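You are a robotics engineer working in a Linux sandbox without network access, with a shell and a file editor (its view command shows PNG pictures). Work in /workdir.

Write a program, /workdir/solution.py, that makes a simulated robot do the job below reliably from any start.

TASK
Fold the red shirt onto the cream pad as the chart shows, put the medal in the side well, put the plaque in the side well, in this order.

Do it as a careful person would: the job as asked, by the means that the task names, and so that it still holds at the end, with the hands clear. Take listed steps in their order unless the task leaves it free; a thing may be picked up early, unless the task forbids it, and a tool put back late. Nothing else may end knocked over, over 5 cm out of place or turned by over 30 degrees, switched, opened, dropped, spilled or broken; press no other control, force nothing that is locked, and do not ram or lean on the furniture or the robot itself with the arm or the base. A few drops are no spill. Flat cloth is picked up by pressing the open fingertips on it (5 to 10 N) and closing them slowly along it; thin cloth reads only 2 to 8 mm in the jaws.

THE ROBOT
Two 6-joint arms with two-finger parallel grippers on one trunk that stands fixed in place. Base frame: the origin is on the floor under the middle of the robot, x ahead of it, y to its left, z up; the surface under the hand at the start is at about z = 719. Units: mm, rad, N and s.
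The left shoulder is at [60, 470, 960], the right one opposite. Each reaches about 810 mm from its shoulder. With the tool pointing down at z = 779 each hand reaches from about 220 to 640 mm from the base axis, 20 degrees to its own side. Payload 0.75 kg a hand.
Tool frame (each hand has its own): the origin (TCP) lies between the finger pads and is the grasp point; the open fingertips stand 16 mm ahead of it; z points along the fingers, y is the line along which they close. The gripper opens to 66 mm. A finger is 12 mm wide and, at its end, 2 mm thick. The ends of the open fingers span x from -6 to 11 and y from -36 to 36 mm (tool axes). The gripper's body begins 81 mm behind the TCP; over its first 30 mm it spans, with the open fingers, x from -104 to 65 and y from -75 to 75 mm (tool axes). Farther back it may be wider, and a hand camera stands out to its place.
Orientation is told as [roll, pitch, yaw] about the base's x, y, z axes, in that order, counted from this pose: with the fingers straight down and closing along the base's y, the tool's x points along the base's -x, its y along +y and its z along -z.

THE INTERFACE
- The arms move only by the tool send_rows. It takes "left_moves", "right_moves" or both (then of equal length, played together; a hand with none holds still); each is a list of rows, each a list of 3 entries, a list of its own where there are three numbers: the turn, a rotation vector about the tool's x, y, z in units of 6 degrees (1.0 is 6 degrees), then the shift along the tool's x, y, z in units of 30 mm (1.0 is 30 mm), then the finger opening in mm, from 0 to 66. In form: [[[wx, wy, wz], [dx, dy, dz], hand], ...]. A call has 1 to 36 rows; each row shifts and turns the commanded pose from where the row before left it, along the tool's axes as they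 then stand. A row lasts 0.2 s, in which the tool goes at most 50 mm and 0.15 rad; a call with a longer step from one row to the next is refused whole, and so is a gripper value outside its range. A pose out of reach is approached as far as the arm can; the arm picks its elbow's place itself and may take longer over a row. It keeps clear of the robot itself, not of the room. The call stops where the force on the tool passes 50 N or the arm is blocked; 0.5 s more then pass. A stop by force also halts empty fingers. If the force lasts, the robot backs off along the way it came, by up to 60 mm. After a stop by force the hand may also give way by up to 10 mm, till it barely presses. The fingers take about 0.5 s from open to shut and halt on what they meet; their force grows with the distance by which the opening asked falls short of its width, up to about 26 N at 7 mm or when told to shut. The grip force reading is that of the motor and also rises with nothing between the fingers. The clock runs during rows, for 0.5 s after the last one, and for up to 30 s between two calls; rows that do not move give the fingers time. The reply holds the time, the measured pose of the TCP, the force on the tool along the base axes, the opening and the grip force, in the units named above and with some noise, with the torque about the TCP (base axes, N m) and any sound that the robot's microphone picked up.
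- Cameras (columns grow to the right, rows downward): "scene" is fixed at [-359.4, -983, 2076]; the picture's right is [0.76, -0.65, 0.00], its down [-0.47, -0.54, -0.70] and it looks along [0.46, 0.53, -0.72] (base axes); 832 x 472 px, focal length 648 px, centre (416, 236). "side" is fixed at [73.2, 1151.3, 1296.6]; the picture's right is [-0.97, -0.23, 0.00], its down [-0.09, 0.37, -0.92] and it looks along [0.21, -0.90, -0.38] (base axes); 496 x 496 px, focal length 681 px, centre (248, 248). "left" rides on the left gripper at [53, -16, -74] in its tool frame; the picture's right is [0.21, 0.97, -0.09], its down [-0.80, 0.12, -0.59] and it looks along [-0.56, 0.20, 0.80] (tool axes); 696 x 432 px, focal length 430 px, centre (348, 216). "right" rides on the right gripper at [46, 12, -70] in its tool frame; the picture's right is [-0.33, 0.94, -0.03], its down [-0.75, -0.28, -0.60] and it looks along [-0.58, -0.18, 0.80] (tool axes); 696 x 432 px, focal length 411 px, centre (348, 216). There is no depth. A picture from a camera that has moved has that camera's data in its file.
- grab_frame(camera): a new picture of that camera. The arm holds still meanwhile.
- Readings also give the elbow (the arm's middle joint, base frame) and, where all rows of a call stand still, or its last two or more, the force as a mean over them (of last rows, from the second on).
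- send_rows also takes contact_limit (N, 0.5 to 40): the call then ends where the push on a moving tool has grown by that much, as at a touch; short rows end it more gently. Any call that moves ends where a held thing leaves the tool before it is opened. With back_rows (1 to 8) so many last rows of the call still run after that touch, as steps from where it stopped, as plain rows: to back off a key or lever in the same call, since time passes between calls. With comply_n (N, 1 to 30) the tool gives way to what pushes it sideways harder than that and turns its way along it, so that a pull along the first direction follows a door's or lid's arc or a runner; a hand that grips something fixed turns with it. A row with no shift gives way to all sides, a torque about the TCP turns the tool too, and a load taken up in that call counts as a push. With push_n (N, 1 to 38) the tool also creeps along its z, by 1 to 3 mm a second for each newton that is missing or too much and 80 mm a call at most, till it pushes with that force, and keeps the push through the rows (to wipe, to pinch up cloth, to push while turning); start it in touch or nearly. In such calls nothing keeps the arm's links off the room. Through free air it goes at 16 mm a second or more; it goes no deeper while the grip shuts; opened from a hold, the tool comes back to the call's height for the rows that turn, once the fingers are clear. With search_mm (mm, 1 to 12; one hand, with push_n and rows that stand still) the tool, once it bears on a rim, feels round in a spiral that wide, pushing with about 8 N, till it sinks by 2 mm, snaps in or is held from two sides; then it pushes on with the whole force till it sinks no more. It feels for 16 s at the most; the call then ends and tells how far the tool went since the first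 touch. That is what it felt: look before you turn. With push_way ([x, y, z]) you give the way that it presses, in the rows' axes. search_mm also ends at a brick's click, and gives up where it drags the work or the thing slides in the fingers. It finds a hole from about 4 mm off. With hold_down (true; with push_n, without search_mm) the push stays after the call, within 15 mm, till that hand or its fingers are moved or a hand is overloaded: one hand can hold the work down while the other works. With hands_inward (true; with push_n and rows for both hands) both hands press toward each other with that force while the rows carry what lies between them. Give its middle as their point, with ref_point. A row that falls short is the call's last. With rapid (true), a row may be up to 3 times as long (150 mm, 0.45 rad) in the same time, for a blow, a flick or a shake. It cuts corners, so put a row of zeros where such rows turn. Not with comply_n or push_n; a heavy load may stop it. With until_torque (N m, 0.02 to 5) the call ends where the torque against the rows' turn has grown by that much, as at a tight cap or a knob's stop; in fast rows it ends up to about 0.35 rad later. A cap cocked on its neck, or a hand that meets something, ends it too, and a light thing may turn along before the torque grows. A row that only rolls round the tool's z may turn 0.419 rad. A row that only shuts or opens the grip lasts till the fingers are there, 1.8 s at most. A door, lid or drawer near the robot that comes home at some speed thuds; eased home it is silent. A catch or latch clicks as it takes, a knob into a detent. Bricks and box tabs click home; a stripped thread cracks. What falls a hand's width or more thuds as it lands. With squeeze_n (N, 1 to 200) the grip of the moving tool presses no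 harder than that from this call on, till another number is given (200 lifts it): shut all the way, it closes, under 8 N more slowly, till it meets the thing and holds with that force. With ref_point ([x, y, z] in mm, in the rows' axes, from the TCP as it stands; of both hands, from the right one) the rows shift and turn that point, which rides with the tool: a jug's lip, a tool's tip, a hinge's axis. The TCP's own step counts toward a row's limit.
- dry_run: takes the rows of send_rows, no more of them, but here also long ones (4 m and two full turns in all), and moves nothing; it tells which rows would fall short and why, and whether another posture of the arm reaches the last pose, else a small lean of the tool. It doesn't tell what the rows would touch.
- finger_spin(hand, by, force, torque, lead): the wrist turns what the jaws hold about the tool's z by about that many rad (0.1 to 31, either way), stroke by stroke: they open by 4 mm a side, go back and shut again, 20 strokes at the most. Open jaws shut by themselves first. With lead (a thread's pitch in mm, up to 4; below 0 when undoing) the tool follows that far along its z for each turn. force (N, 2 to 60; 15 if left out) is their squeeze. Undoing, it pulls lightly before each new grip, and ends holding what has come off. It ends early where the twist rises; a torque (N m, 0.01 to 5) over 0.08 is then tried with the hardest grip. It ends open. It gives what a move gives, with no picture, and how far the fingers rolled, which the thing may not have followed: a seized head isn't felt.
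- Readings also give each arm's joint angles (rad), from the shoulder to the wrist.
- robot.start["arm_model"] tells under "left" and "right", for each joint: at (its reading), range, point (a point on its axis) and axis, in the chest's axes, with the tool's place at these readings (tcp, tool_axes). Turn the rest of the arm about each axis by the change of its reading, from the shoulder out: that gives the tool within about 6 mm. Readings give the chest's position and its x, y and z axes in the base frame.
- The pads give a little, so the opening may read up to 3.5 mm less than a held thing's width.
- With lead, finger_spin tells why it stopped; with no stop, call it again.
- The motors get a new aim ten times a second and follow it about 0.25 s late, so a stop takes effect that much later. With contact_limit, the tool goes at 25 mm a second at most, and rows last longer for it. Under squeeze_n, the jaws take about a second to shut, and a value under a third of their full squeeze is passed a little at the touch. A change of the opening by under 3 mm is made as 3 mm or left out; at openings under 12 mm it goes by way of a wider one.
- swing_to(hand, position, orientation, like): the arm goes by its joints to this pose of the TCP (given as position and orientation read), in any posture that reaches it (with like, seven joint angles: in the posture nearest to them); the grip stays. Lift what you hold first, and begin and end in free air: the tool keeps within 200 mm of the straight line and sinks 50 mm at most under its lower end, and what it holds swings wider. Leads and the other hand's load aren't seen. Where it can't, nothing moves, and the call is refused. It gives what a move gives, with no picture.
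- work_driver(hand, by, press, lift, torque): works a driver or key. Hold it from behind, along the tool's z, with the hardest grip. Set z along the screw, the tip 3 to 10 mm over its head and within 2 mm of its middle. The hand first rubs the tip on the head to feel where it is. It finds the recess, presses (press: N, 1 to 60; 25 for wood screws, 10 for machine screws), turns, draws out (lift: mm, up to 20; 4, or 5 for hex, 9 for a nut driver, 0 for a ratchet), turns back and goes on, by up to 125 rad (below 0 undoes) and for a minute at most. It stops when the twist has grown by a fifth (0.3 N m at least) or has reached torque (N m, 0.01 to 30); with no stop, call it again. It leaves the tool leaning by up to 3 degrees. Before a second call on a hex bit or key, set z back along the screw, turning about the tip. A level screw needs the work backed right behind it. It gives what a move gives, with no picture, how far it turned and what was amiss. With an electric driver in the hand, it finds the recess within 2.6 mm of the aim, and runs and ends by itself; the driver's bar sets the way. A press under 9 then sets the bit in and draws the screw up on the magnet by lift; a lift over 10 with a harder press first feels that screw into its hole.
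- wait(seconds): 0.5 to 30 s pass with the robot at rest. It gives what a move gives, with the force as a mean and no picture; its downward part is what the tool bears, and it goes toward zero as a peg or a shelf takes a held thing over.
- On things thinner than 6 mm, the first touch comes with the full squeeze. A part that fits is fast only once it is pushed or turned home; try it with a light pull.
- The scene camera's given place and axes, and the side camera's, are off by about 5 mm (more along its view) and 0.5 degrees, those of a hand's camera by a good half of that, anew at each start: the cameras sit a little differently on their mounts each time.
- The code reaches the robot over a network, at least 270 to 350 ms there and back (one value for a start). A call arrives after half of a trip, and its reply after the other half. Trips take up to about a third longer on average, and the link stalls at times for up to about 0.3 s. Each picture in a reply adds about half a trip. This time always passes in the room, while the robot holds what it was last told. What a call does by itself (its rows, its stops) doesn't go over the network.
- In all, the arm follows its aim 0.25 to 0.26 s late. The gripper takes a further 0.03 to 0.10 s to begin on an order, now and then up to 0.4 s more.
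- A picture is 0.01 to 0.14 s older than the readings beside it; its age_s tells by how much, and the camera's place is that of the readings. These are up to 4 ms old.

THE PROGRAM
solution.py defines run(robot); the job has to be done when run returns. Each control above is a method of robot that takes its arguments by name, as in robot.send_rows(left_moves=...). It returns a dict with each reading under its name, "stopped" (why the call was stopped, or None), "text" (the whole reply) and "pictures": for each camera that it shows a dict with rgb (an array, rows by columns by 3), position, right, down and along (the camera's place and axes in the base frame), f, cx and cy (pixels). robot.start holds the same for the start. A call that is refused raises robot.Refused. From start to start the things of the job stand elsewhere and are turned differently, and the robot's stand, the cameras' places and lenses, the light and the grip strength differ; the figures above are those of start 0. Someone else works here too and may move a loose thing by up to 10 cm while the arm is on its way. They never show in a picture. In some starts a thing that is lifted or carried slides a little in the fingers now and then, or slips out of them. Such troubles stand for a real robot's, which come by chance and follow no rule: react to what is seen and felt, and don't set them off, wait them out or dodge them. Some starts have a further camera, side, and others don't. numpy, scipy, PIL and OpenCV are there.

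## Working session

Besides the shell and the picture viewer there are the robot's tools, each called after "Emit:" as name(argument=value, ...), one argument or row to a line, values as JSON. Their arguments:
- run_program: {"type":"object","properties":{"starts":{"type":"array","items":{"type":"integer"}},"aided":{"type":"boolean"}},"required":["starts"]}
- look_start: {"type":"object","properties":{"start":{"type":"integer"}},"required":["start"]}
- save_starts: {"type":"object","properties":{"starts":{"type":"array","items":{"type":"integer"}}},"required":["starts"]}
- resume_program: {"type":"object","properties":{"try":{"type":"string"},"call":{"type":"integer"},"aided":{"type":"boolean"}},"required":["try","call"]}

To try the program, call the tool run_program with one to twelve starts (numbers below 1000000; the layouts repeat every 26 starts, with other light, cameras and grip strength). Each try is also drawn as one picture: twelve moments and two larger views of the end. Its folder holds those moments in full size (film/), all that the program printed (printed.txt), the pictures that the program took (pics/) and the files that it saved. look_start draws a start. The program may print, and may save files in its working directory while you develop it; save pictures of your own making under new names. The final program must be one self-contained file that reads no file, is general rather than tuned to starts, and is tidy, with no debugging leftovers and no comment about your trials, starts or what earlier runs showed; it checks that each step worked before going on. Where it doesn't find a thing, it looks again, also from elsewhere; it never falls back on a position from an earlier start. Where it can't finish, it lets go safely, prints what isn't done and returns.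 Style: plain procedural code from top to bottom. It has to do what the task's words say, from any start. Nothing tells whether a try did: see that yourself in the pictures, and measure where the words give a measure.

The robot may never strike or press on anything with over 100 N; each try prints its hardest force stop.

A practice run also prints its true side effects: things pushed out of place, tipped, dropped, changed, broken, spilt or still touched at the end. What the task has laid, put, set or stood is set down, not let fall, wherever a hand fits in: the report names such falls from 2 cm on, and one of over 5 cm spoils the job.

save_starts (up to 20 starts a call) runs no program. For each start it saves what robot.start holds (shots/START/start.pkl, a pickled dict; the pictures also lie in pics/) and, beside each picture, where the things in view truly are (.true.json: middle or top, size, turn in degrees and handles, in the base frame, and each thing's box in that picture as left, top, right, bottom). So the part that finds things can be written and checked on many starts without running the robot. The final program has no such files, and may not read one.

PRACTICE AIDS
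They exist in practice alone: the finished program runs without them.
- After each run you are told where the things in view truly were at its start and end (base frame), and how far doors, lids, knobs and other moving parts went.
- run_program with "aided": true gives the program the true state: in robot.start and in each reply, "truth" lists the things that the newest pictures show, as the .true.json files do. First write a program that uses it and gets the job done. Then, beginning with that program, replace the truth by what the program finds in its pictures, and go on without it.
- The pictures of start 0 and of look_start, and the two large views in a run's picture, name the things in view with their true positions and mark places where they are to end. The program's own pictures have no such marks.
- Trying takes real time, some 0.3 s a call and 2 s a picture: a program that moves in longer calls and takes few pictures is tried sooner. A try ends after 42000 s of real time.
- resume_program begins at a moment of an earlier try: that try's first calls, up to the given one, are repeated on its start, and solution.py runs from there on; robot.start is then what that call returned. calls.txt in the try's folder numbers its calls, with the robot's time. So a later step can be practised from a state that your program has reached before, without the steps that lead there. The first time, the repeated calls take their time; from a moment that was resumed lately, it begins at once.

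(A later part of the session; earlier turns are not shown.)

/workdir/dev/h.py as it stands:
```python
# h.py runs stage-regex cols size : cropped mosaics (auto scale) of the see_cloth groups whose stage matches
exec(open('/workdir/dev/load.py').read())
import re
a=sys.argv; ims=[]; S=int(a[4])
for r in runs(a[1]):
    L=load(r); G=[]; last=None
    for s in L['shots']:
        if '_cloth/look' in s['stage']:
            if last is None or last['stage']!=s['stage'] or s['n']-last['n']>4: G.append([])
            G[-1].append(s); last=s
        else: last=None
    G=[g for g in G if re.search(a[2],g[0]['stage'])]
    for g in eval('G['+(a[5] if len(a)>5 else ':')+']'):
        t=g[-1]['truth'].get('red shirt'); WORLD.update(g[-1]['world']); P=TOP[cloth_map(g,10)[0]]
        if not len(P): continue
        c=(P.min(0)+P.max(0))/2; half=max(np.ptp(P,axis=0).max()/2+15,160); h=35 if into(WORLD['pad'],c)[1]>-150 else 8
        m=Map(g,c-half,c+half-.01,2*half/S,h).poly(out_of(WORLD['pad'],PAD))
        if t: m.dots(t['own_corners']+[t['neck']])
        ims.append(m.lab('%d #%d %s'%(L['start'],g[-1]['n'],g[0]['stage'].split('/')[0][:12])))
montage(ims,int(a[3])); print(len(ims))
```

Emit:
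run_program(
  starts=[4198,4200,4203,4204,4206,4209,4210,4211,4232,4235,4236,4237],
  aided=true,
)

```text
start 4198: the program ran to its end; ended at 560 s after 290 calls; force stops 0; side effects: none; picture: runs/081_start4198/film.png
truly, at the start (base frame, mm): red shirt middle [414.0, 35.0, 749.0], its own corners (two of the hem, then the upper outer ends) [[363.0, 13.0, 730.0], [419.0, 41.0, 729.0], [446.0, -28.0, 729.0], [373.0, 151.0, 729.0]], the middle of its top edge [461.0, 69.0, 729.0], 22% lying open; medal middle [425.0, -251.0, 736.0], turned -93.0 degrees; side well top [476.0, 341.0, 734.0], turned -100.0 degrees; plaque middle [254.0, -218.0, 736.0], turned -84.0 degrees; shadow box middle [495.0, 450.0, 744.0], turned -100.0 degrees; pad middle [502.0, 492.0, 742.0]
truly, at the end (base frame, mm): red shirt middle [498.0, 489.0, 756.0], its own corners (two of the hem, then the upper outer ends) [[630.0, 540.0, 760.0], [591.0, 485.0, 754.0], [575.0, 543.0, 751.0], [470.0, 465.0, 761.0]], the middle of its top edge [592.0, 471.0, 761.0], 27% lying open; medal middle [527.0, 335.0, 742.0], turned -10.0 degrees; side well top [476.0, 341.0, 734.0], turned -100.0 degrees; plaque middle [429.0, 351.0, 742.0], turned -100.0 degrees; spray bottle trigger middle [484.0, -648.0, 1093.0], turned to -0.0 degrees (shut 0.0, open 20.0); spray bottle middle [504.0, -678.0, 1002.0], turned -57.0 degrees; shadow box middle [495.0, 450.0, 744.0], turned -100.0 degrees; pad middle [502.0, 492.0, 742.0]
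truly, parts that move: spray bottle trigger turns from 0 (shut) to 20 (open) degrees: -0 at the start, -0 to -0 on the way, -0 at the end; white frame strut turns from 0 (shut) to 38 (open) degrees: 38.4 at the start, 38.4 to 38.4 on the way, 38.4 at the end
The shirt is 217 by 184 mm, 9 mm off the middle and 3 degrees askew; it sticks out by 10 mm at most.

start 4200: the program ran to its end; ended at 584 s after 308 calls; force stops 0; side effects: none; picture: runs/081_start4200/film.png
truly, at the start (base frame, mm): red shirt middle [363.0, -75.0, 742.0], its own corners (two of the hem, then the upper outer ends) [[312.0, -96.0, 723.0], [368.0, -70.0, 722.0], [393.0, -139.0, 721.0], [325.0, 42.0, 721.0]], the middle of its top edge [411.0, -42.0, 722.0], 22% lying open; medal middle [281.0, -328.0, 729.0], turned -106.0 degrees; side well top [342.0, 272.0, 726.0], turned -87.0 degrees; plaque middle [408.0, -362.0, 728.0], turned -106.0 degrees
truly, at the end (base frame, mm): red shirt middle [332.0, 429.0, 748.0], its own corners (two of the hem, then the upper outer ends) [[439.0, 459.0, 748.0], [449.0, 418.0, 756.0], [347.0, 495.0, 747.0], [373.0, 410.0, 752.0]], the middle of its top edge [427.0, 419.0, 749.0], 27% lying open; medal middle [391.0, 279.0, 735.0], turned -88.0 degrees; side well top [342.0, 273.0, 726.0], turned -87.0 degrees; plaque middle [293.0, 273.0, 734.0], turned -87.0 degrees; pad middle [335.0, 426.0, 734.0]; shadow box middle [337.0, 384.0, 736.0], turned -87.0 degrees; large picture frame middle [638.0, 419.0, 727.0], turned 92.0 degrees; grey frame glass middle [638.0, 419.0, 726.0], turned 92.0 degrees; spotted backing board middle [638.0, 419.0, 724.0], turned 92.0 degrees; spray bottle middle [573.0, -799.0, 995.0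], turned 7.0 degrees
truly, parts that move: white frame strut turns from 0 (shut) to 38 (open) degrees: 38.4 at the start, 38.4 to 38.4 on the way, 38.4 at the end
Carrying the medal: a move was stopped in row 9 (right hand): the held thing left the tool; the commanded pose is now the measured one
The shirt is 211 by 185 mm, 6 mm off the middle and 1 degrees askew; it sticks out by 11 mm at most.
Carrying the medal: a move was stopped in row 7 (right hand): the held thing left the tool; the commanded pose is now the measured one
Carrying the medal: a move was stopped in row 8 (left hand): the held thing left the tool; the commanded pose is now the measured one

start 4203: the program ran to its end; ended at 541 s after 271 calls; force stops 0; side effects: none; picture: runs/081_start4203/film.png
truly, at the start (base frame, mm): red shirt middle [491.0, 34.0, 747.0], its own corners (two of the hem, then the upper outer ends) [[458.0, -11.0, 728.0], [492.0, 41.0, 727.0], [550.0, -4.0, 726.0], [397.0, 113.0, 727.0]], the middle of its top edge [514.0, 87.0, 727.0], 22% lying open; medal middle [444.0, -271.0, 736.0], turned -47.0 degrees; side well top [402.0, 383.0, 731.0], turned -73.0 degrees; plaque middle [649.0, -212.0, 734.0], turned 84.0 degrees; shadow box middle [370.0, 489.0, 741.0], turned -73.0 degrees; pad middle [358.0, 530.0, 739.0]
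truly, at the end (base frame, mm): red shirt middle [345.0, 531.0, 756.0], its own corners (two of the hem, then the upper outer ends) [[435.0, 577.0, 754.0], [447.0, 539.0, 761.0], [345.0, 587.0, 753.0], [378.0, 476.0, 757.0]], the middle of its top edge [447.0, 554.0, 764.0], 24% lying open; medal middle [448.0, 399.0, 742.0], turned 16.0 degrees; side well top [401.0, 384.0, 731.0], turned -73.0 degrees; plaque middle [354.0, 370.0, 740.0], turned -73.0 degrees; shadow box middle [370.0, 490.0, 741.0], turned -73.0 degrees; pad middle [358.0, 531.0, 739.0]
truly, parts that move: spray bottle trigger turns from 0 (shut) to 20 (open) degrees: -0 at the start, -0 to -0 on the way, -0 at the end; white frame strut turns from 0 (shut) to 38 (open) degrees: 38.4 at the start, 38.4 to 38.4 on the way, 38.4 at the end
The shirt is 209 by 168 mm, 9 mm off the middle and 6 degrees askew; it sticks out by 12 mm at most.

start 4204: the program ran to its end; ended at 541 s after 276 calls; force stops 0; side effects: none; picture: runs/081_start4204/film.png
truly, at the start (base frame, mm): red shirt middle [459.0, 51.0, 742.0], its own corners (two of the hem, then the upper outer ends) [[407.0, 31.0, 723.0], [463.0, 57.0, 721.0], [487.0, -13.0, 721.0], [423.0, 169.0, 721.0]], the middle of its top edge [507.0, 83.0, 722.0], 22% lying open; medal middle [453.0, -220.0, 729.0], turned -133.0 degrees; side well top [437.0, 300.0, 726.0], turned -82.0 degrees; plaque middle [556.0, -277.0, 729.0], turned 9.0 degrees; shadow box middle [422.0, 410.0, 736.0], turned -82.0 degrees
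truly, at the end (base frame, mm): red shirt middle [420.0, 452.0, 748.0], its own corners (two of the hem, then the upper outer ends) [[517.0, 501.0, 750.0], [533.0, 433.0, 748.0], [414.0, 446.0, 743.0], [443.0, 419.0, 750.0]], the middle of its top edge [510.0, 464.0, 745.0], 27% lying open; medal middle [487.0, 308.0, 735.0], turned -82.0 degrees; side well top [437.0, 301.0, 726.0], turned -82.0 degrees; plaque middle [394.0, 297.0, 735.0], turned -82.0 degrees; pad middle [416.0, 453.0, 734.0]; shadow box middle [422.0, 411.0, 736.0], turned -82.0 degrees
truly, parts that move: spray bottle trigger turns from 0 (shut) to 20 (open) degrees: -0 at the start, -0 to -0 on the way, -0 at the end; white frame strut turns from 0 (shut) to 38 (open) degrees: 38.3 at the start, 38.3 to 38.3 on the way, 38.3 at the end
The shirt is 206 by 184 mm, 10 mm off the middle and 0 degrees askew; it sticks out by 12 mm at most.

start 4206: the program ran to its end; ended at 539 s after 289 calls; force stops 0; side effects: none; picture: runs/081_start4206/film.png
truly, at the start (base frame, mm): red shirt middle [392.0, -164.0, 735.0], its own corners (two of the hem, then the upper outer ends) [[336.0, -162.0, 716.0], [398.0, -161.0, 715.0], [392.0, -234.0, 714.0], [406.0, -42.0, 715.0]], the middle of its top edge [449.0, -155.0, 715.0], 22% lying open; medal middle [351.0, -366.0, 722.0], turned -94.0 degrees; side well top [519.0, 235.0, 719.0], turned -101.0 degrees; plaque middle [482.0, -394.0, 721.0], turned 78.0 degrees
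truly, at the end (base frame, mm): red shirt middle [539.0, 392.0, 742.0], its own corners (two of the hem, then the upper outer ends) [[669.0, 431.0, 744.0], [647.0, 344.0, 748.0], [537.0, 386.0, 736.0], [526.0, 358.0, 744.0]], the middle of its top edge [625.0, 382.0, 737.0], 28% lying open; medal middle [569.0, 232.0, 728.0], turned -11.0 degrees; side well top [515.0, 237.0, 719.0], turned -101.0 degrees; plaque middle [469.0, 244.0, 727.0], turned 79.0 degrees; pad middle [545.0, 388.0, 727.0]; shadow box middle [536.0, 345.0, 729.0], turned -101.0 degrees
The shirt is 216 by 183 mm, 8 mm off the middle and 0 degrees askew; it sticks out by 12 mm at most.

start 4209: the program ran to its end; ended at 571 s after 288 calls; force stops 0; side effects: none; picture: runs/081_start4209/film.png
truly, at the start (base frame, mm): red shirt middle [425.0, -92.0, 740.0], its own corners (two of the hem, then the upper outer ends) [[373.0, -113.0, 721.0], [429.0, -86.0, 720.0], [454.0, -156.0, 720.0], [387.0, 25.0, 720.0]], the middle of its top edge [472.0, -59.0, 720.0], 22% lying open; medal middle [405.0, -309.0, 728.0], turned -74.0 degrees; side well top [394.0, 248.0, 725.0], turned -77.0 degrees; plaque middle [514.0, -296.0, 727.0], turned -66.0 degrees; shadow box middle [370.0, 356.0, 735.0], turned -77.0 degrees; pad middle [360.0, 398.0, 733.0]
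truly, at the end (base frame, mm): red shirt middle [360.0, 400.0, 747.0], its own corners (two of the hem, then the upper outer ends) [[444.0, 450.0, 746.0], [475.0, 390.0, 744.0], [366.0, 454.0, 747.0], [404.0, 377.0, 750.0]], the middle of its top edge [458.0, 410.0, 743.0], 27% lying open; medal middle [441.0, 262.0, 734.0], turned 12.0 degrees; side well top [394.0, 250.0, 725.0], turned -77.0 degrees; plaque middle [346.0, 244.0, 733.0], turned -77.0 degrees; pad middle [360.0, 399.0, 733.0]; shadow box middle [370.0, 358.0, 735.0], turned -77.0 degrees; large picture frame middle [630.0, 515.0, 726.0], turned 102.0 degrees; grey frame glass middle [630.0, 515.0, 725.0], turned 102.0 degrees; spotted backing board middle [630.0, 515.0, 723.0], turned 102.0 degrees
truly, parts that move: white frame strut turns from 0 (shut) to 38 (open) degrees: 38.4 at the start, 38.4 to 38.4 on the way, 38.4 at the end
The shirt is 206 by 185 mm, 3 mm off the middle and 0 degrees askew; it sticks out by 8 mm at most.
Carrying the plaque: a move was stopped in row 8 (left hand): the held thing left the tool; the commanded pose is now the measured one

start 4210: the program ran to its end; ended at 572 s after 295 calls; force stops 0; side effects: none; picture: runs/081_start4210/film.png
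truly, at the start (base frame, mm): red shirt middle [517.0, 45.0, 735.0], its own corners (two of the hem, then the upper outer ends) [[466.0, 22.0, 716.0], [521.0, 51.0, 715.0], [549.0, -17.0, 715.0], [473.0, 160.0, 715.0]], the middle of its top edge [563.0, 80.0, 715.0], 22% lying open; medal middle [389.0, -242.0, 722.0], turned -114.0 degrees; side well top [562.0, 307.0, 719.0], turned -93.0 degrees; plaque middle [538.0, -277.0, 722.0], turned -96.0 degrees
truly, at the end (base frame, mm): red shirt middle [556.0, 457.0, 743.0], its own corners (two of the hem, then the upper outer ends) [[683.0, 483.0, 748.0], [677.0, 419.0, 745.0], [576.0, 547.0, 736.0], [547.0, 440.0, 745.0]], the middle of its top edge [648.0, 434.0, 741.0], 27% lying open; medal middle [614.0, 305.0, 728.0], turned -93.0 degrees; side well top [562.0, 306.0, 719.0], turned -93.0 degrees; plaque middle [518.0, 308.0, 728.0], turned -90.0 degrees; pad middle [569.0, 460.0, 727.0]; shadow box middle [567.0, 417.0, 729.0], turned -93.0 degrees
truly, parts that move: spray bottle trigger turns from 0 (shut) to 20 (open) degrees: -0 at the start, -0 to -0 on the way, -0 at the end; white frame strut turns from 0 (shut) to 38 (open) degrees: 38.5 at the start, 38.5 to 38.5 on the way, 38.5 at the end
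The shirt is 221 by 170 mm, 10 mm off the middle and 5 degrees askew; it sticks out by 17 mm at most.
Not done: folding the shirt as neatly as the chart shows.
Carrying the medal: a move was stopped in row 8 (left hand): the held thing left the tool; the commanded pose is now the measured one

start 4211: the program ran to its end; ended at 564 s after 288 calls; force stops 0; side effects: none; picture: runs/081_start4211/film.png
truly, at the start (base frame, mm): red shirt middle [360.0, -56.0, 742.0], its own corners (two of the hem, then the upper outer ends) [[312.0, -83.0, 723.0], [364.0, -50.0, 721.0], [398.0, -115.0, 721.0], [308.0, 55.0, 721.0]], the middle of its top edge [403.0, -17.0, 722.0], 22% lying open; medal middle [331.0, -306.0, 730.0], turned -104.0 degrees; side well top [437.0, 274.0, 726.0], turned -108.0 degrees; plaque middle [408.0, -311.0, 729.0], turned 161.0 degrees; shadow box middle [471.0, 379.0, 736.0], turned -108.0 degrees
truly, at the end (base frame, mm): red shirt middle [484.0, 422.0, 749.0], its own corners (two of the hem, then the upper outer ends) [[594.0, 410.0, 748.0], [590.0, 369.0, 754.0], [485.0, 440.0, 743.0], [482.0, 399.0, 751.0]], the middle of its top edge [571.0, 391.0, 747.0], 27% lying open; medal middle [488.0, 260.0, 736.0], turned -108.0 degrees; side well top [435.0, 275.0, 726.0], turned -108.0 degrees; plaque middle [391.0, 289.0, 735.0], turned 72.0 degrees; pad middle [483.0, 420.0, 734.0]; shadow box middle [469.0, 380.0, 736.0], turned -108.0 degrees
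truly, parts that move: white frame strut turns from 0 (shut) to 38 (open) degrees: 38.4 at the start, 38.4 to 38.4 on the way, 38.4 at the end
The shirt is 216 by 179 mm, 10 mm off the middle and 0 degrees askew; it sticks out by 5 mm at most.

start 4232: the program ran to its end; ended at 523 s after 265 calls; force stops 0; side effects: none; picture: runs/081_start4232/film.png
truly, at the start (base frame, mm): red shirt middle [392.0, -164.0, 735.0], its own corners (two of the hem, then the upper outer ends) [[336.0, -162.0, 716.0], [398.0, -161.0, 715.0], [392.0, -234.0, 714.0], [406.0, -42.0, 715.0]], the middle of its top edge [449.0, -155.0, 715.0], 22% lying open; medal middle [351.0, -366.0, 722.0], turned -94.0 degrees; side well top [519.0, 235.0, 719.0], turned -101.0 degrees; plaque middle [482.0, -394.0, 721.0], turned 78.0 degrees
truly, at the end (base frame, mm): red shirt middle [537.0, 388.0, 742.0], its own corners (two of the hem, then the upper outer ends) [[647.0, 396.0, 746.0], [639.0, 326.0, 739.0], [536.0, 395.0, 736.0], [547.0, 340.0, 746.0]], the middle of its top edge [622.0, 372.0, 740.0], 27% lying open; medal middle [568.0, 233.0, 728.0], turned -10.0 degrees; side well top [515.0, 238.0, 719.0], turned -101.0 degrees; plaque middle [471.0, 247.0, 727.0], turned 79.0 degrees; pad middle [544.0, 389.0, 727.0]; shadow box middle [536.0, 346.0, 729.0], turned -101.0 degrees; spray bottle trigger middle [499.0, -798.0, 1078.0], turned to -0.0 degrees (shut 0.0, open 20.0)
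truly, parts that move: spray bottle trigger turns from 0 (shut) to 20 (open) degrees: -0 at the start, -0 to -0 on the way, -0 at the end; white frame strut turns from 0 (shut) to 38 (open) degrees: 38.4 at the start, 38.4 to 38.4 on the way, 38.4 at the end
The shirt is 210 by 180 mm, 5 mm off the middle and 3 degrees askew; it sticks out by 9 mm at most.

start 4235: the program ran to its end; ended at 519 s after 274 calls; force stops 0; side effects: none; picture: runs/081_start4235/film.png
truly, at the start (base frame, mm): red shirt middle [425.0, -92.0, 740.0], its own corners (two of the hem, then the upper outer ends) [[373.0, -113.0, 721.0], [429.0, -87.0, 720.0], [454.0, -156.0, 720.0], [387.0, 25.0, 720.0]], the middle of its top edge [472.0, -60.0, 720.0], 22% lying open; medal middle [405.0, -309.0, 728.0], turned -74.0 degrees; side well top [394.0, 248.0, 725.0], turned -77.0 degrees; plaque middle [514.0, -296.0, 727.0], turned -66.0 degrees; shadow box middle [370.0, 356.0, 735.0], turned -77.0 degrees; pad middle [360.0, 398.0, 733.0]
truly, at the end (base frame, mm): red shirt middle [360.0, 404.0, 747.0], its own corners (two of the hem, then the upper outer ends) [[461.0, 460.0, 746.0], [485.0, 404.0, 759.0], [344.0, 467.0, 746.0], [378.0, 378.0, 749.0]], the middle of its top edge [452.0, 407.0, 743.0], 27% lying open; medal middle [441.0, 259.0, 734.0], turned 12.0 degrees; side well top [394.0, 248.0, 725.0], turned -77.0 degrees; plaque middle [347.0, 238.0, 733.0], turned -77.0 degrees; pad middle [360.0, 398.0, 733.0]; shadow box middle [370.0, 356.0, 735.0], turned -77.0 degrees; large picture frame middle [631.0, 515.0, 726.0], turned 102.0 degrees; grey frame glass middle [631.0, 515.0, 725.0], turned 102.0 degrees; spotted backing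 board middle [631.0, 515.0, 723.0], turned 102.0 degrees
The shirt is 214 by 175 mm, 13 mm off the middle and 0 degrees askew; it sticks out by 9 mm at most.

start 4236: the program ran to its end; ended at 549 s after 282 calls; force stops 0; side effects: none; picture: runs/081_start4236/film.png
truly, at the start (base frame, mm): red shirt middle [517.0, 45.0, 735.0], its own corners (two of the hem, then the upper outer ends) [[466.0, 22.0, 716.0], [521.0, 51.0, 715.0], [549.0, -17.0, 715.0], [473.0, 160.0, 715.0]], the middle of its top edge [563.0, 80.0, 715.0], 22% lying open; medal middle [389.0, -242.0, 722.0], turned -114.0 degrees; side well top [562.0, 307.0, 719.0], turned -93.0 degrees; plaque middle [538.0, -277.0, 722.0], turned -96.0 degrees
truly, at the end (base frame, mm): red shirt middle [560.0, 456.0, 742.0], its own corners (two of the hem, then the upper outer ends) [[674.0, 494.0, 745.0], [667.0, 408.0, 744.0], [606.0, 480.0, 736.0], [564.0, 407.0, 746.0]], the middle of its top edge [654.0, 463.0, 744.0], 29% lying open; medal middle [616.0, 304.0, 728.0], turned -93.0 degrees; side well top [562.0, 305.0, 719.0], turned -93.0 degrees; plaque middle [518.0, 306.0, 728.0], turned -93.0 degrees; pad middle [569.0, 459.0, 727.0]; shadow box middle [567.0, 416.0, 729.0], turned -93.0 degrees
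truly, parts that move: spray bottle trigger turns from 0 (shut) to 20 (open) degrees: -0 at the start, -0 to -0 on the way, -0 at the end; white frame strut turns from 0 (shut) to 38 (open) degrees: 38.5 at the start, 38.5 to 38.5 on the way, 38.5 at the end
The shirt is 216 by 197 mm, 5 mm off the middle and 1 degrees askew; it sticks out by 6 mm at most.
Carrying the plaque: a move was stopped in row 9 (right hand): the held thing left the tool; the commanded pose is now the measured one

start 4237: the program ran to its end; ended at 576 s after 289 calls; force stops 0; side effects: none; picture: runs/081_start4237/film.png
truly, at the start (base frame, mm): red shirt middle [360.0, -56.0, 742.0], its own corners (two of the hem, then the upper outer ends) [[312.0, -83.0, 723.0], [364.0, -50.0, 721.0], [398.0, -115.0, 721.0], [308.0, 55.0, 721.0]], the middle of its top edge [403.0, -17.0, 722.0], 22% lying open; medal middle [331.0, -306.0, 730.0], turned -104.0 degrees; side well top [437.0, 274.0, 726.0], turned -108.0 degrees; plaque middle [408.0, -311.0, 729.0], turned 161.0 degrees; shadow box middle [471.0, 379.0, 736.0], turned -108.0 degrees; pad middle [484.0, 420.0, 734.0]
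truly, at the end (base frame, mm): red shirt middle [483.0, 428.0, 750.0], its own corners (two of the hem, then the upper outer ends) [[603.0, 421.0, 759.0], [590.0, 394.0, 760.0], [522.0, 479.0, 748.0], [469.0, 400.0, 750.0]], the middle of its top edge [567.0, 416.0, 751.0], 26% lying open; medal middle [482.0, 257.0, 736.0], turned -18.0 degrees; side well top [434.0, 275.0, 726.0], turned -108.0 degrees; plaque middle [387.0, 290.0, 735.0], turned -108.0 degrees; pad middle [482.0, 421.0, 734.0]; shadow box middle [469.0, 380.0, 736.0], turned -108.0 degrees
truly, parts that move: white frame strut turns from 0 (shut) to 38 (open) degrees: 38.4 at the start, 38.4 to 38.4 on the way, 38.4 at the end
The shirt is 220 by 167 mm, 14 mm off the middle and 3 degrees askew; it sticks out by 11 mm at most.
```

```bash
cd /workdir; python3 dev/w4.py 081; python3 dev/w3.py 081; grep -h across runs/081*/out.txt | grep -v '#'; python3 dev/fin.py 081
```

```text
start    sx    sy    ty    tx     h     d   ny0    S2   dS3   dS4    S4    n2    n3    n4    hx    hy   stx   sty   nsq
 4198     1     6     4     2    85    31   -64   -14     4    30    20    31    -0    11   -90    62   -26  -467     2
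 4200    -2    16    12    -4    87    19   -21   -24    -1    28     2     9    10    18   -87    77     6  -382     2
 4203     5     4    -2    -1   100     8    -8   -12    -2    18     4    -4    -5    -5   -85    84  -125  -488     2
 4204     5     2    -6     8   111    13   -12    -5    -6    22    11     5     8    16   -81    77  -102  -426     3
 4206     9     6     4     4    85     6    -5   -28    -8    30    -6    27    20    32   -84    77   -96  -355     3
 4209    15     2    -4    20    85    11   -14   -20    -4    28     4    56    54     4   -77    81   -30  -361     3
 4210    -5   -26   -29     4    85    19   -16   -28     0    26    -2    41    28    31   -90    72  -167  -436     3
 4211    -3    22    25   -10    85    17     0   -32     0    26    -6    14    14    20   -82    81    -2  -348     2
 4232     5     6     0    -3    85     7     5   -25    -4    32     2    14    15    22   -83    80   -61  -348     3
 4235   -13     0    -4    -2    85    24   -14   -28    -3    22    -8    34    30    26   -81    72   -53  -403     2
 4236     9   -14   -20    12   104     0    10   -16    -5    22     1     5     4    17   -84    85  -131  -435     3
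 4237    12     0    -3    14    85    13     3   -31     0    26    -4    32    34    32   -87    79     8  -342     2
 4215     3     2    -2     4    90    14   -11   -22    -2    26     1    22    18    18   -84    77   -65  -399     2
 14.6   7.6  11.9  13.2   8.1   8.9   8.2  18.4   8.1   3.2   3.8   7.6  16.8  15.8  10.8   3.7   6.1  56.2  48.3   0.5
-0.38  0.26 -0.10 -0.25  0.25  0.80 -0.10 -0.32  1.00 -0.17 -0.44  0.78 -0.40 -0.49 -0.67  0.16 -0.03 -0.36 -0.69  0.20
-0.05  0.15  0.26  0.30 -0.03 -0.70  0.16 -0.22 -0.44  0.14  1.00  0.08  0.43  0.29  0.37 -0.16 -0.34  0.45  0.59  0.19
-0.51  0.21  0.06 -0.03  0.14  0.34  0.29 -0.71  0.78  0.30  0.08  1.00 -0.13 -0.44 -0.56 -0.17 -0.43  0.01 -0.54  0.03
 0.43 -0.25 -0.23 -0.13 -0.06 -0.39  0.07  0.26 -0.67 -0.05  0.37 -0.56  0.27  0.30  1.00 -0.30 -0.22  0.02  0.51  0.15
start   lay   len   wid     F     L     N     R  neck    ny   ny0    w0     d     h  grip    S3    S4    px    py   ang
 4198    12   216   183     3     5    11     4    32    10   -14   165    31    85    34   -10    20     7    -6    -3
 4200    14   212   186     5     9     4     9    11   -24   -23   163    19    87    21   -26     3     3     6     3
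 4203    17   210   168    11     5     2     3     5     7     1   157     8   100    25   -14     4    -8     4    -6
 4204    18   206   184     3     3     6    12    24     6    -1   174    13   111    24   -10    10    10    -2     0
 4206    20   216   183     3     7    12    10    33     1     9   171     6    85    22   -35    -6     7     3     0
 4209    23   205   186     7     7     6     4     3   -12   -19   175    11    85    24   -24     4     3    -0     1
 4210    24   222   169     3    17    12     7    31    -3   -12   156    19    85    28   -28    -5    -1   -10    -5
 4211    25   216   180     2     4     3     5    28    -5    -4   166    17    85    26   -32    -6    10     2     1
 4232    20   210   180     2     9     5     7    24    -1     3   167     7    85    24   -30     0     0    -5    -3
 4235    23   214   175     9     3     3     8    22   -17   -16   163    24    85    30   -30    -8    12     6     0
 4236    24   216   196     3     1     6     4    22    16     9   175     0   104    17   -22     1    -3    -4    -1
 4237    25   220   167     6    11     3     6    39     8     8   156    13    85    22   -30    -2     9    11     3
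 4215    20   214   180     5     7     6     6    23    -1    -5   166    14    90    25   -24     1     4     0    -1
 14.6   4.2   4.8   8.4   2.8   4.1   3.5   2.7  10.9  11.3  11.0   6.9   8.2   8.9   4.2   8.2   7.5   5.7   5.7   2.9
 0.05 -0.03 -0.23 -0.49  1.00 -0.12 -0.52 -0.32 -0.56 -0.21 -0.21 -0.40  0.05  0.06  0.11  0.13 -0.10 -0.24  0.54 -0.13
-0.03  0.19  0.43 -0.54 -0.12  1.00  0.37  0.17  0.25 -0.23 -0.15 -0.58  0.13 -0.50  0.07 -0.39 -0.31 -0.14 -0.14 -0.13
-0.09 -0.11 -0.13  0.05 -0.32  0.17  0.17  1.00  0.27 -0.31  0.01  0.14  0.04  0.13 -0.12 -0.19 -0.16  0.46  0.07  0.31
across False 6 36.116142 34.974472
across True 6 36.384895 20.73672
across False 16 41.895832 29.914583
across False 4 35.027477 26.235811
across False 2 33.91745 31.36745
across False 0 31.697914 31.697914
across True 6 36.66445 28.265234
across False 2 34.364582 17.783333
across False -26 20.789845 -7.9414062
across False 22 44.104164 41.3875
across False 6 36.70742 34.521614
across False 0 34.0 22.847395
across False -14 27.0 20.933332
across False 0 33.995834 29.481249
```

View /workdir/tmp/m.png

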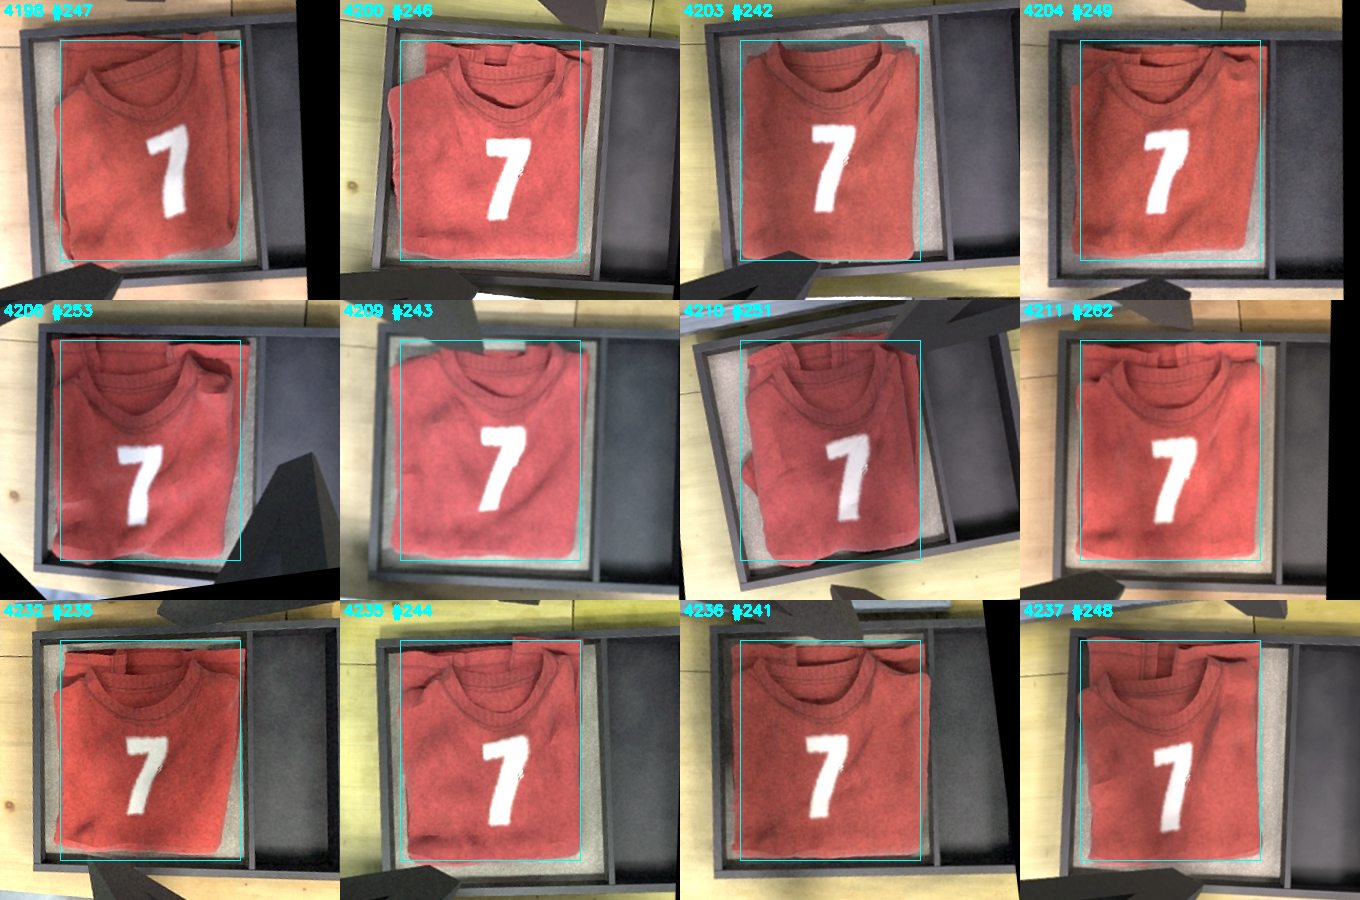

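```bash
cd /workdir && cat dev/w2.py && python3 dev/w2.py 061 074 076 081; python3 dev/h.py 081 'turn_strip' 4 330
```

```text
import re,glob,sys,pickle,numpy as np
rows=[]
f=lambda k:np.array([float(v) for v in k.split()])
for r in sorted(sum([glob.glob('/workdir/runs/'+a+'_*') for a in sys.argv[1:]],[])):
    try: T=open(r+'/out.txt').read()
    except: continue
    if '\nhalf' not in T: continue
    fr=f(re.findall(r'\nfar \[(.*?)\]',T)[-1]); u=np.array([np.cos(fr[2]),np.sin(fr[2])])
    m=re.findall(r'#\d+ t(\d+) r(\d+) fold_far_side/fold_over/move \| l \[(.*?)\] e\[(.*?)\].*?\| r \[(.*?)\] e\[(.*?)\] F\[(.*?)\] w([\d.]+)',T)
    p=re.findall(r'fold_far_side/pinch .*?r \[(.*?)\] e\[(.*?)\]',T)[-1]
    S0=np.array(eval(re.findall(r'fold_far_side/pinch/cloth_shift S (\[\[.*?\]\])',T)[-1])); S1=np.array(eval(re.findall(r'turn_strip/\S+ S (\[\[.*?\]\])',T)[0]))
    L=pickle.load(open(r+'/log.pkl','rb')); dz=L['world']['z']-(L['truth']['side well']['top'][2]-6)
    st,size=map(f,re.findall(r'\nhalf \[(.*?)\] \[(.*?)\]',T)[-1]); t0=np.array(eval(re.findall(r'\nhalf .*?(\[\[.*\]\])',T)[-1]))
    end=f(m[-1][4]); s=int(r.split('start')[-1])
    rows.append(((end[:2]-S1[2,:2])@u,s,s%26,int(m[-1][0])-int(m[0][0]),float(m[0][7])*10,end[2]-90+dz,f(p[0])[2]+dz,(S0[2,:2]-f(p[0])[:2])@u,(end[:2]-fr[:2])@u,end[0],t0[2,1]-size[1]/2,S1[2,2]-L['world']['z']+dz))
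print(*['%6s'%k for k in 'ahead start lay dur w*10 ez touch tip0 endx X over tipz'.split()])
for r in sorted(rows): print(*['%6.0f'%v for v in r])
print(*['%6.2f'%v for v in np.corrcoef(np.array(rows).T)[0]])
 ahead  start    lay    dur   w*10     ez  touch   tip0   endx      X   over   tipz
   -32    487     19      8     23     -3      2      1     -2    288    -15     19
   -30   4209     23      8     24      6      9      5     12    314    -36     19
   -29    486     18      8     22      4      5     -8      3    315    -20     18
   -22    488     20      8     22      3      3    -10      8    315    -29     24
   -22   4200     14      3     21      1      3     -5      4    295    -13     20
   -22   4236     24      3     17      5      6    -10     14    328    -34     24
   -21    482     14      4     26      3      5      2      6    300    -22     22
   -21   4204     18      4     24      3      4      7      7    324    -25     16
   -21   4235     23      4     30     -2      2      1     14    320    -26     32
   -21   3464      6      3     25      3      7    -10      3    352    -16     21
   -20   4198     12      8     34     -0      2     -5     10    307    -15     23
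   -20    471      3      3     25     -0      3      1      5    298     -6     29
   -20    478     10      8     23      4      9     -8      2    329    -14     24
   -20   3438      6      8     20      5      7     -8      1    346    -17     27
   -19    490     22      8     22      1      4     -0     -1    290      5     23
   -19   3508     24      8     22      1      5     -6     10    327    -13     23
   -17   3386      6      4     22      7      8    -10      2    355    -14     22
   -17   4211     25      3     26      4      5     -8     11    296    -19     24
   -16    481     13      8     24      2      3     -7      3    296    -10     25
   -16   3495     11      3     23     -0      2     -6      9    293    -12     23
   -15   3397     17      4     28     -5      6     -1     -3    369    -16     30
   -14    472      4      8     24      8      6     -3      3    294     -3     28
   -13   3501     17      3     26     -4      7     -1      6    373    -10     28
   -12   4206     20      4     22     -1      3     -8      8    306    -19     20
   -11   3504     20      4     19      0      2    -12     12    309    -22     25
   -10   4203     17      8     25     -1      5     -2     11    376    -14     29
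    -9   3486      2      8     22     -2      4     -4      9    297     -5     27
    -9   3484      0      3     27      0      6     -7      8    313     -9     21
    -8    473      5      4     28      4      6    -11      2    287     -1     30
    -8   3493      9      8     28     -8      2      2      7    325      3     30
    -8   4237     25      8     22      4      6     -6     12    302     -7     25
    -5   3418     12      8     23     -1      3     -1     13    303      0     26
    -4   4232     20      3     24      1      3     -9     14    324    -17     20
    -2    422      6      3     27      1      6    -10      9    358      0     27
    -1    483     15      3     27      2      3    -11     -1    282      6     28
     1    480     12      9     22      1      3     -3     -1    283     16     24
     4   3491      7      3     26      2      4     -9     12    303      4     34
     4   3490      6      3     30      0      5     -9     11    353      2     36
     9   3500     16      3     29     -3      1     -5      8    305     11     21
    14   4210     24      3     28      5      6     -3     11    323     11     22
    18   3412      6      8     23     -3      3     -8     -0    335     27      5
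  1.00   0.16  -0.23  -0.20   0.29  -0.23  -0.19  -0.27   0.11   0.07   0.81   0.04
12
```

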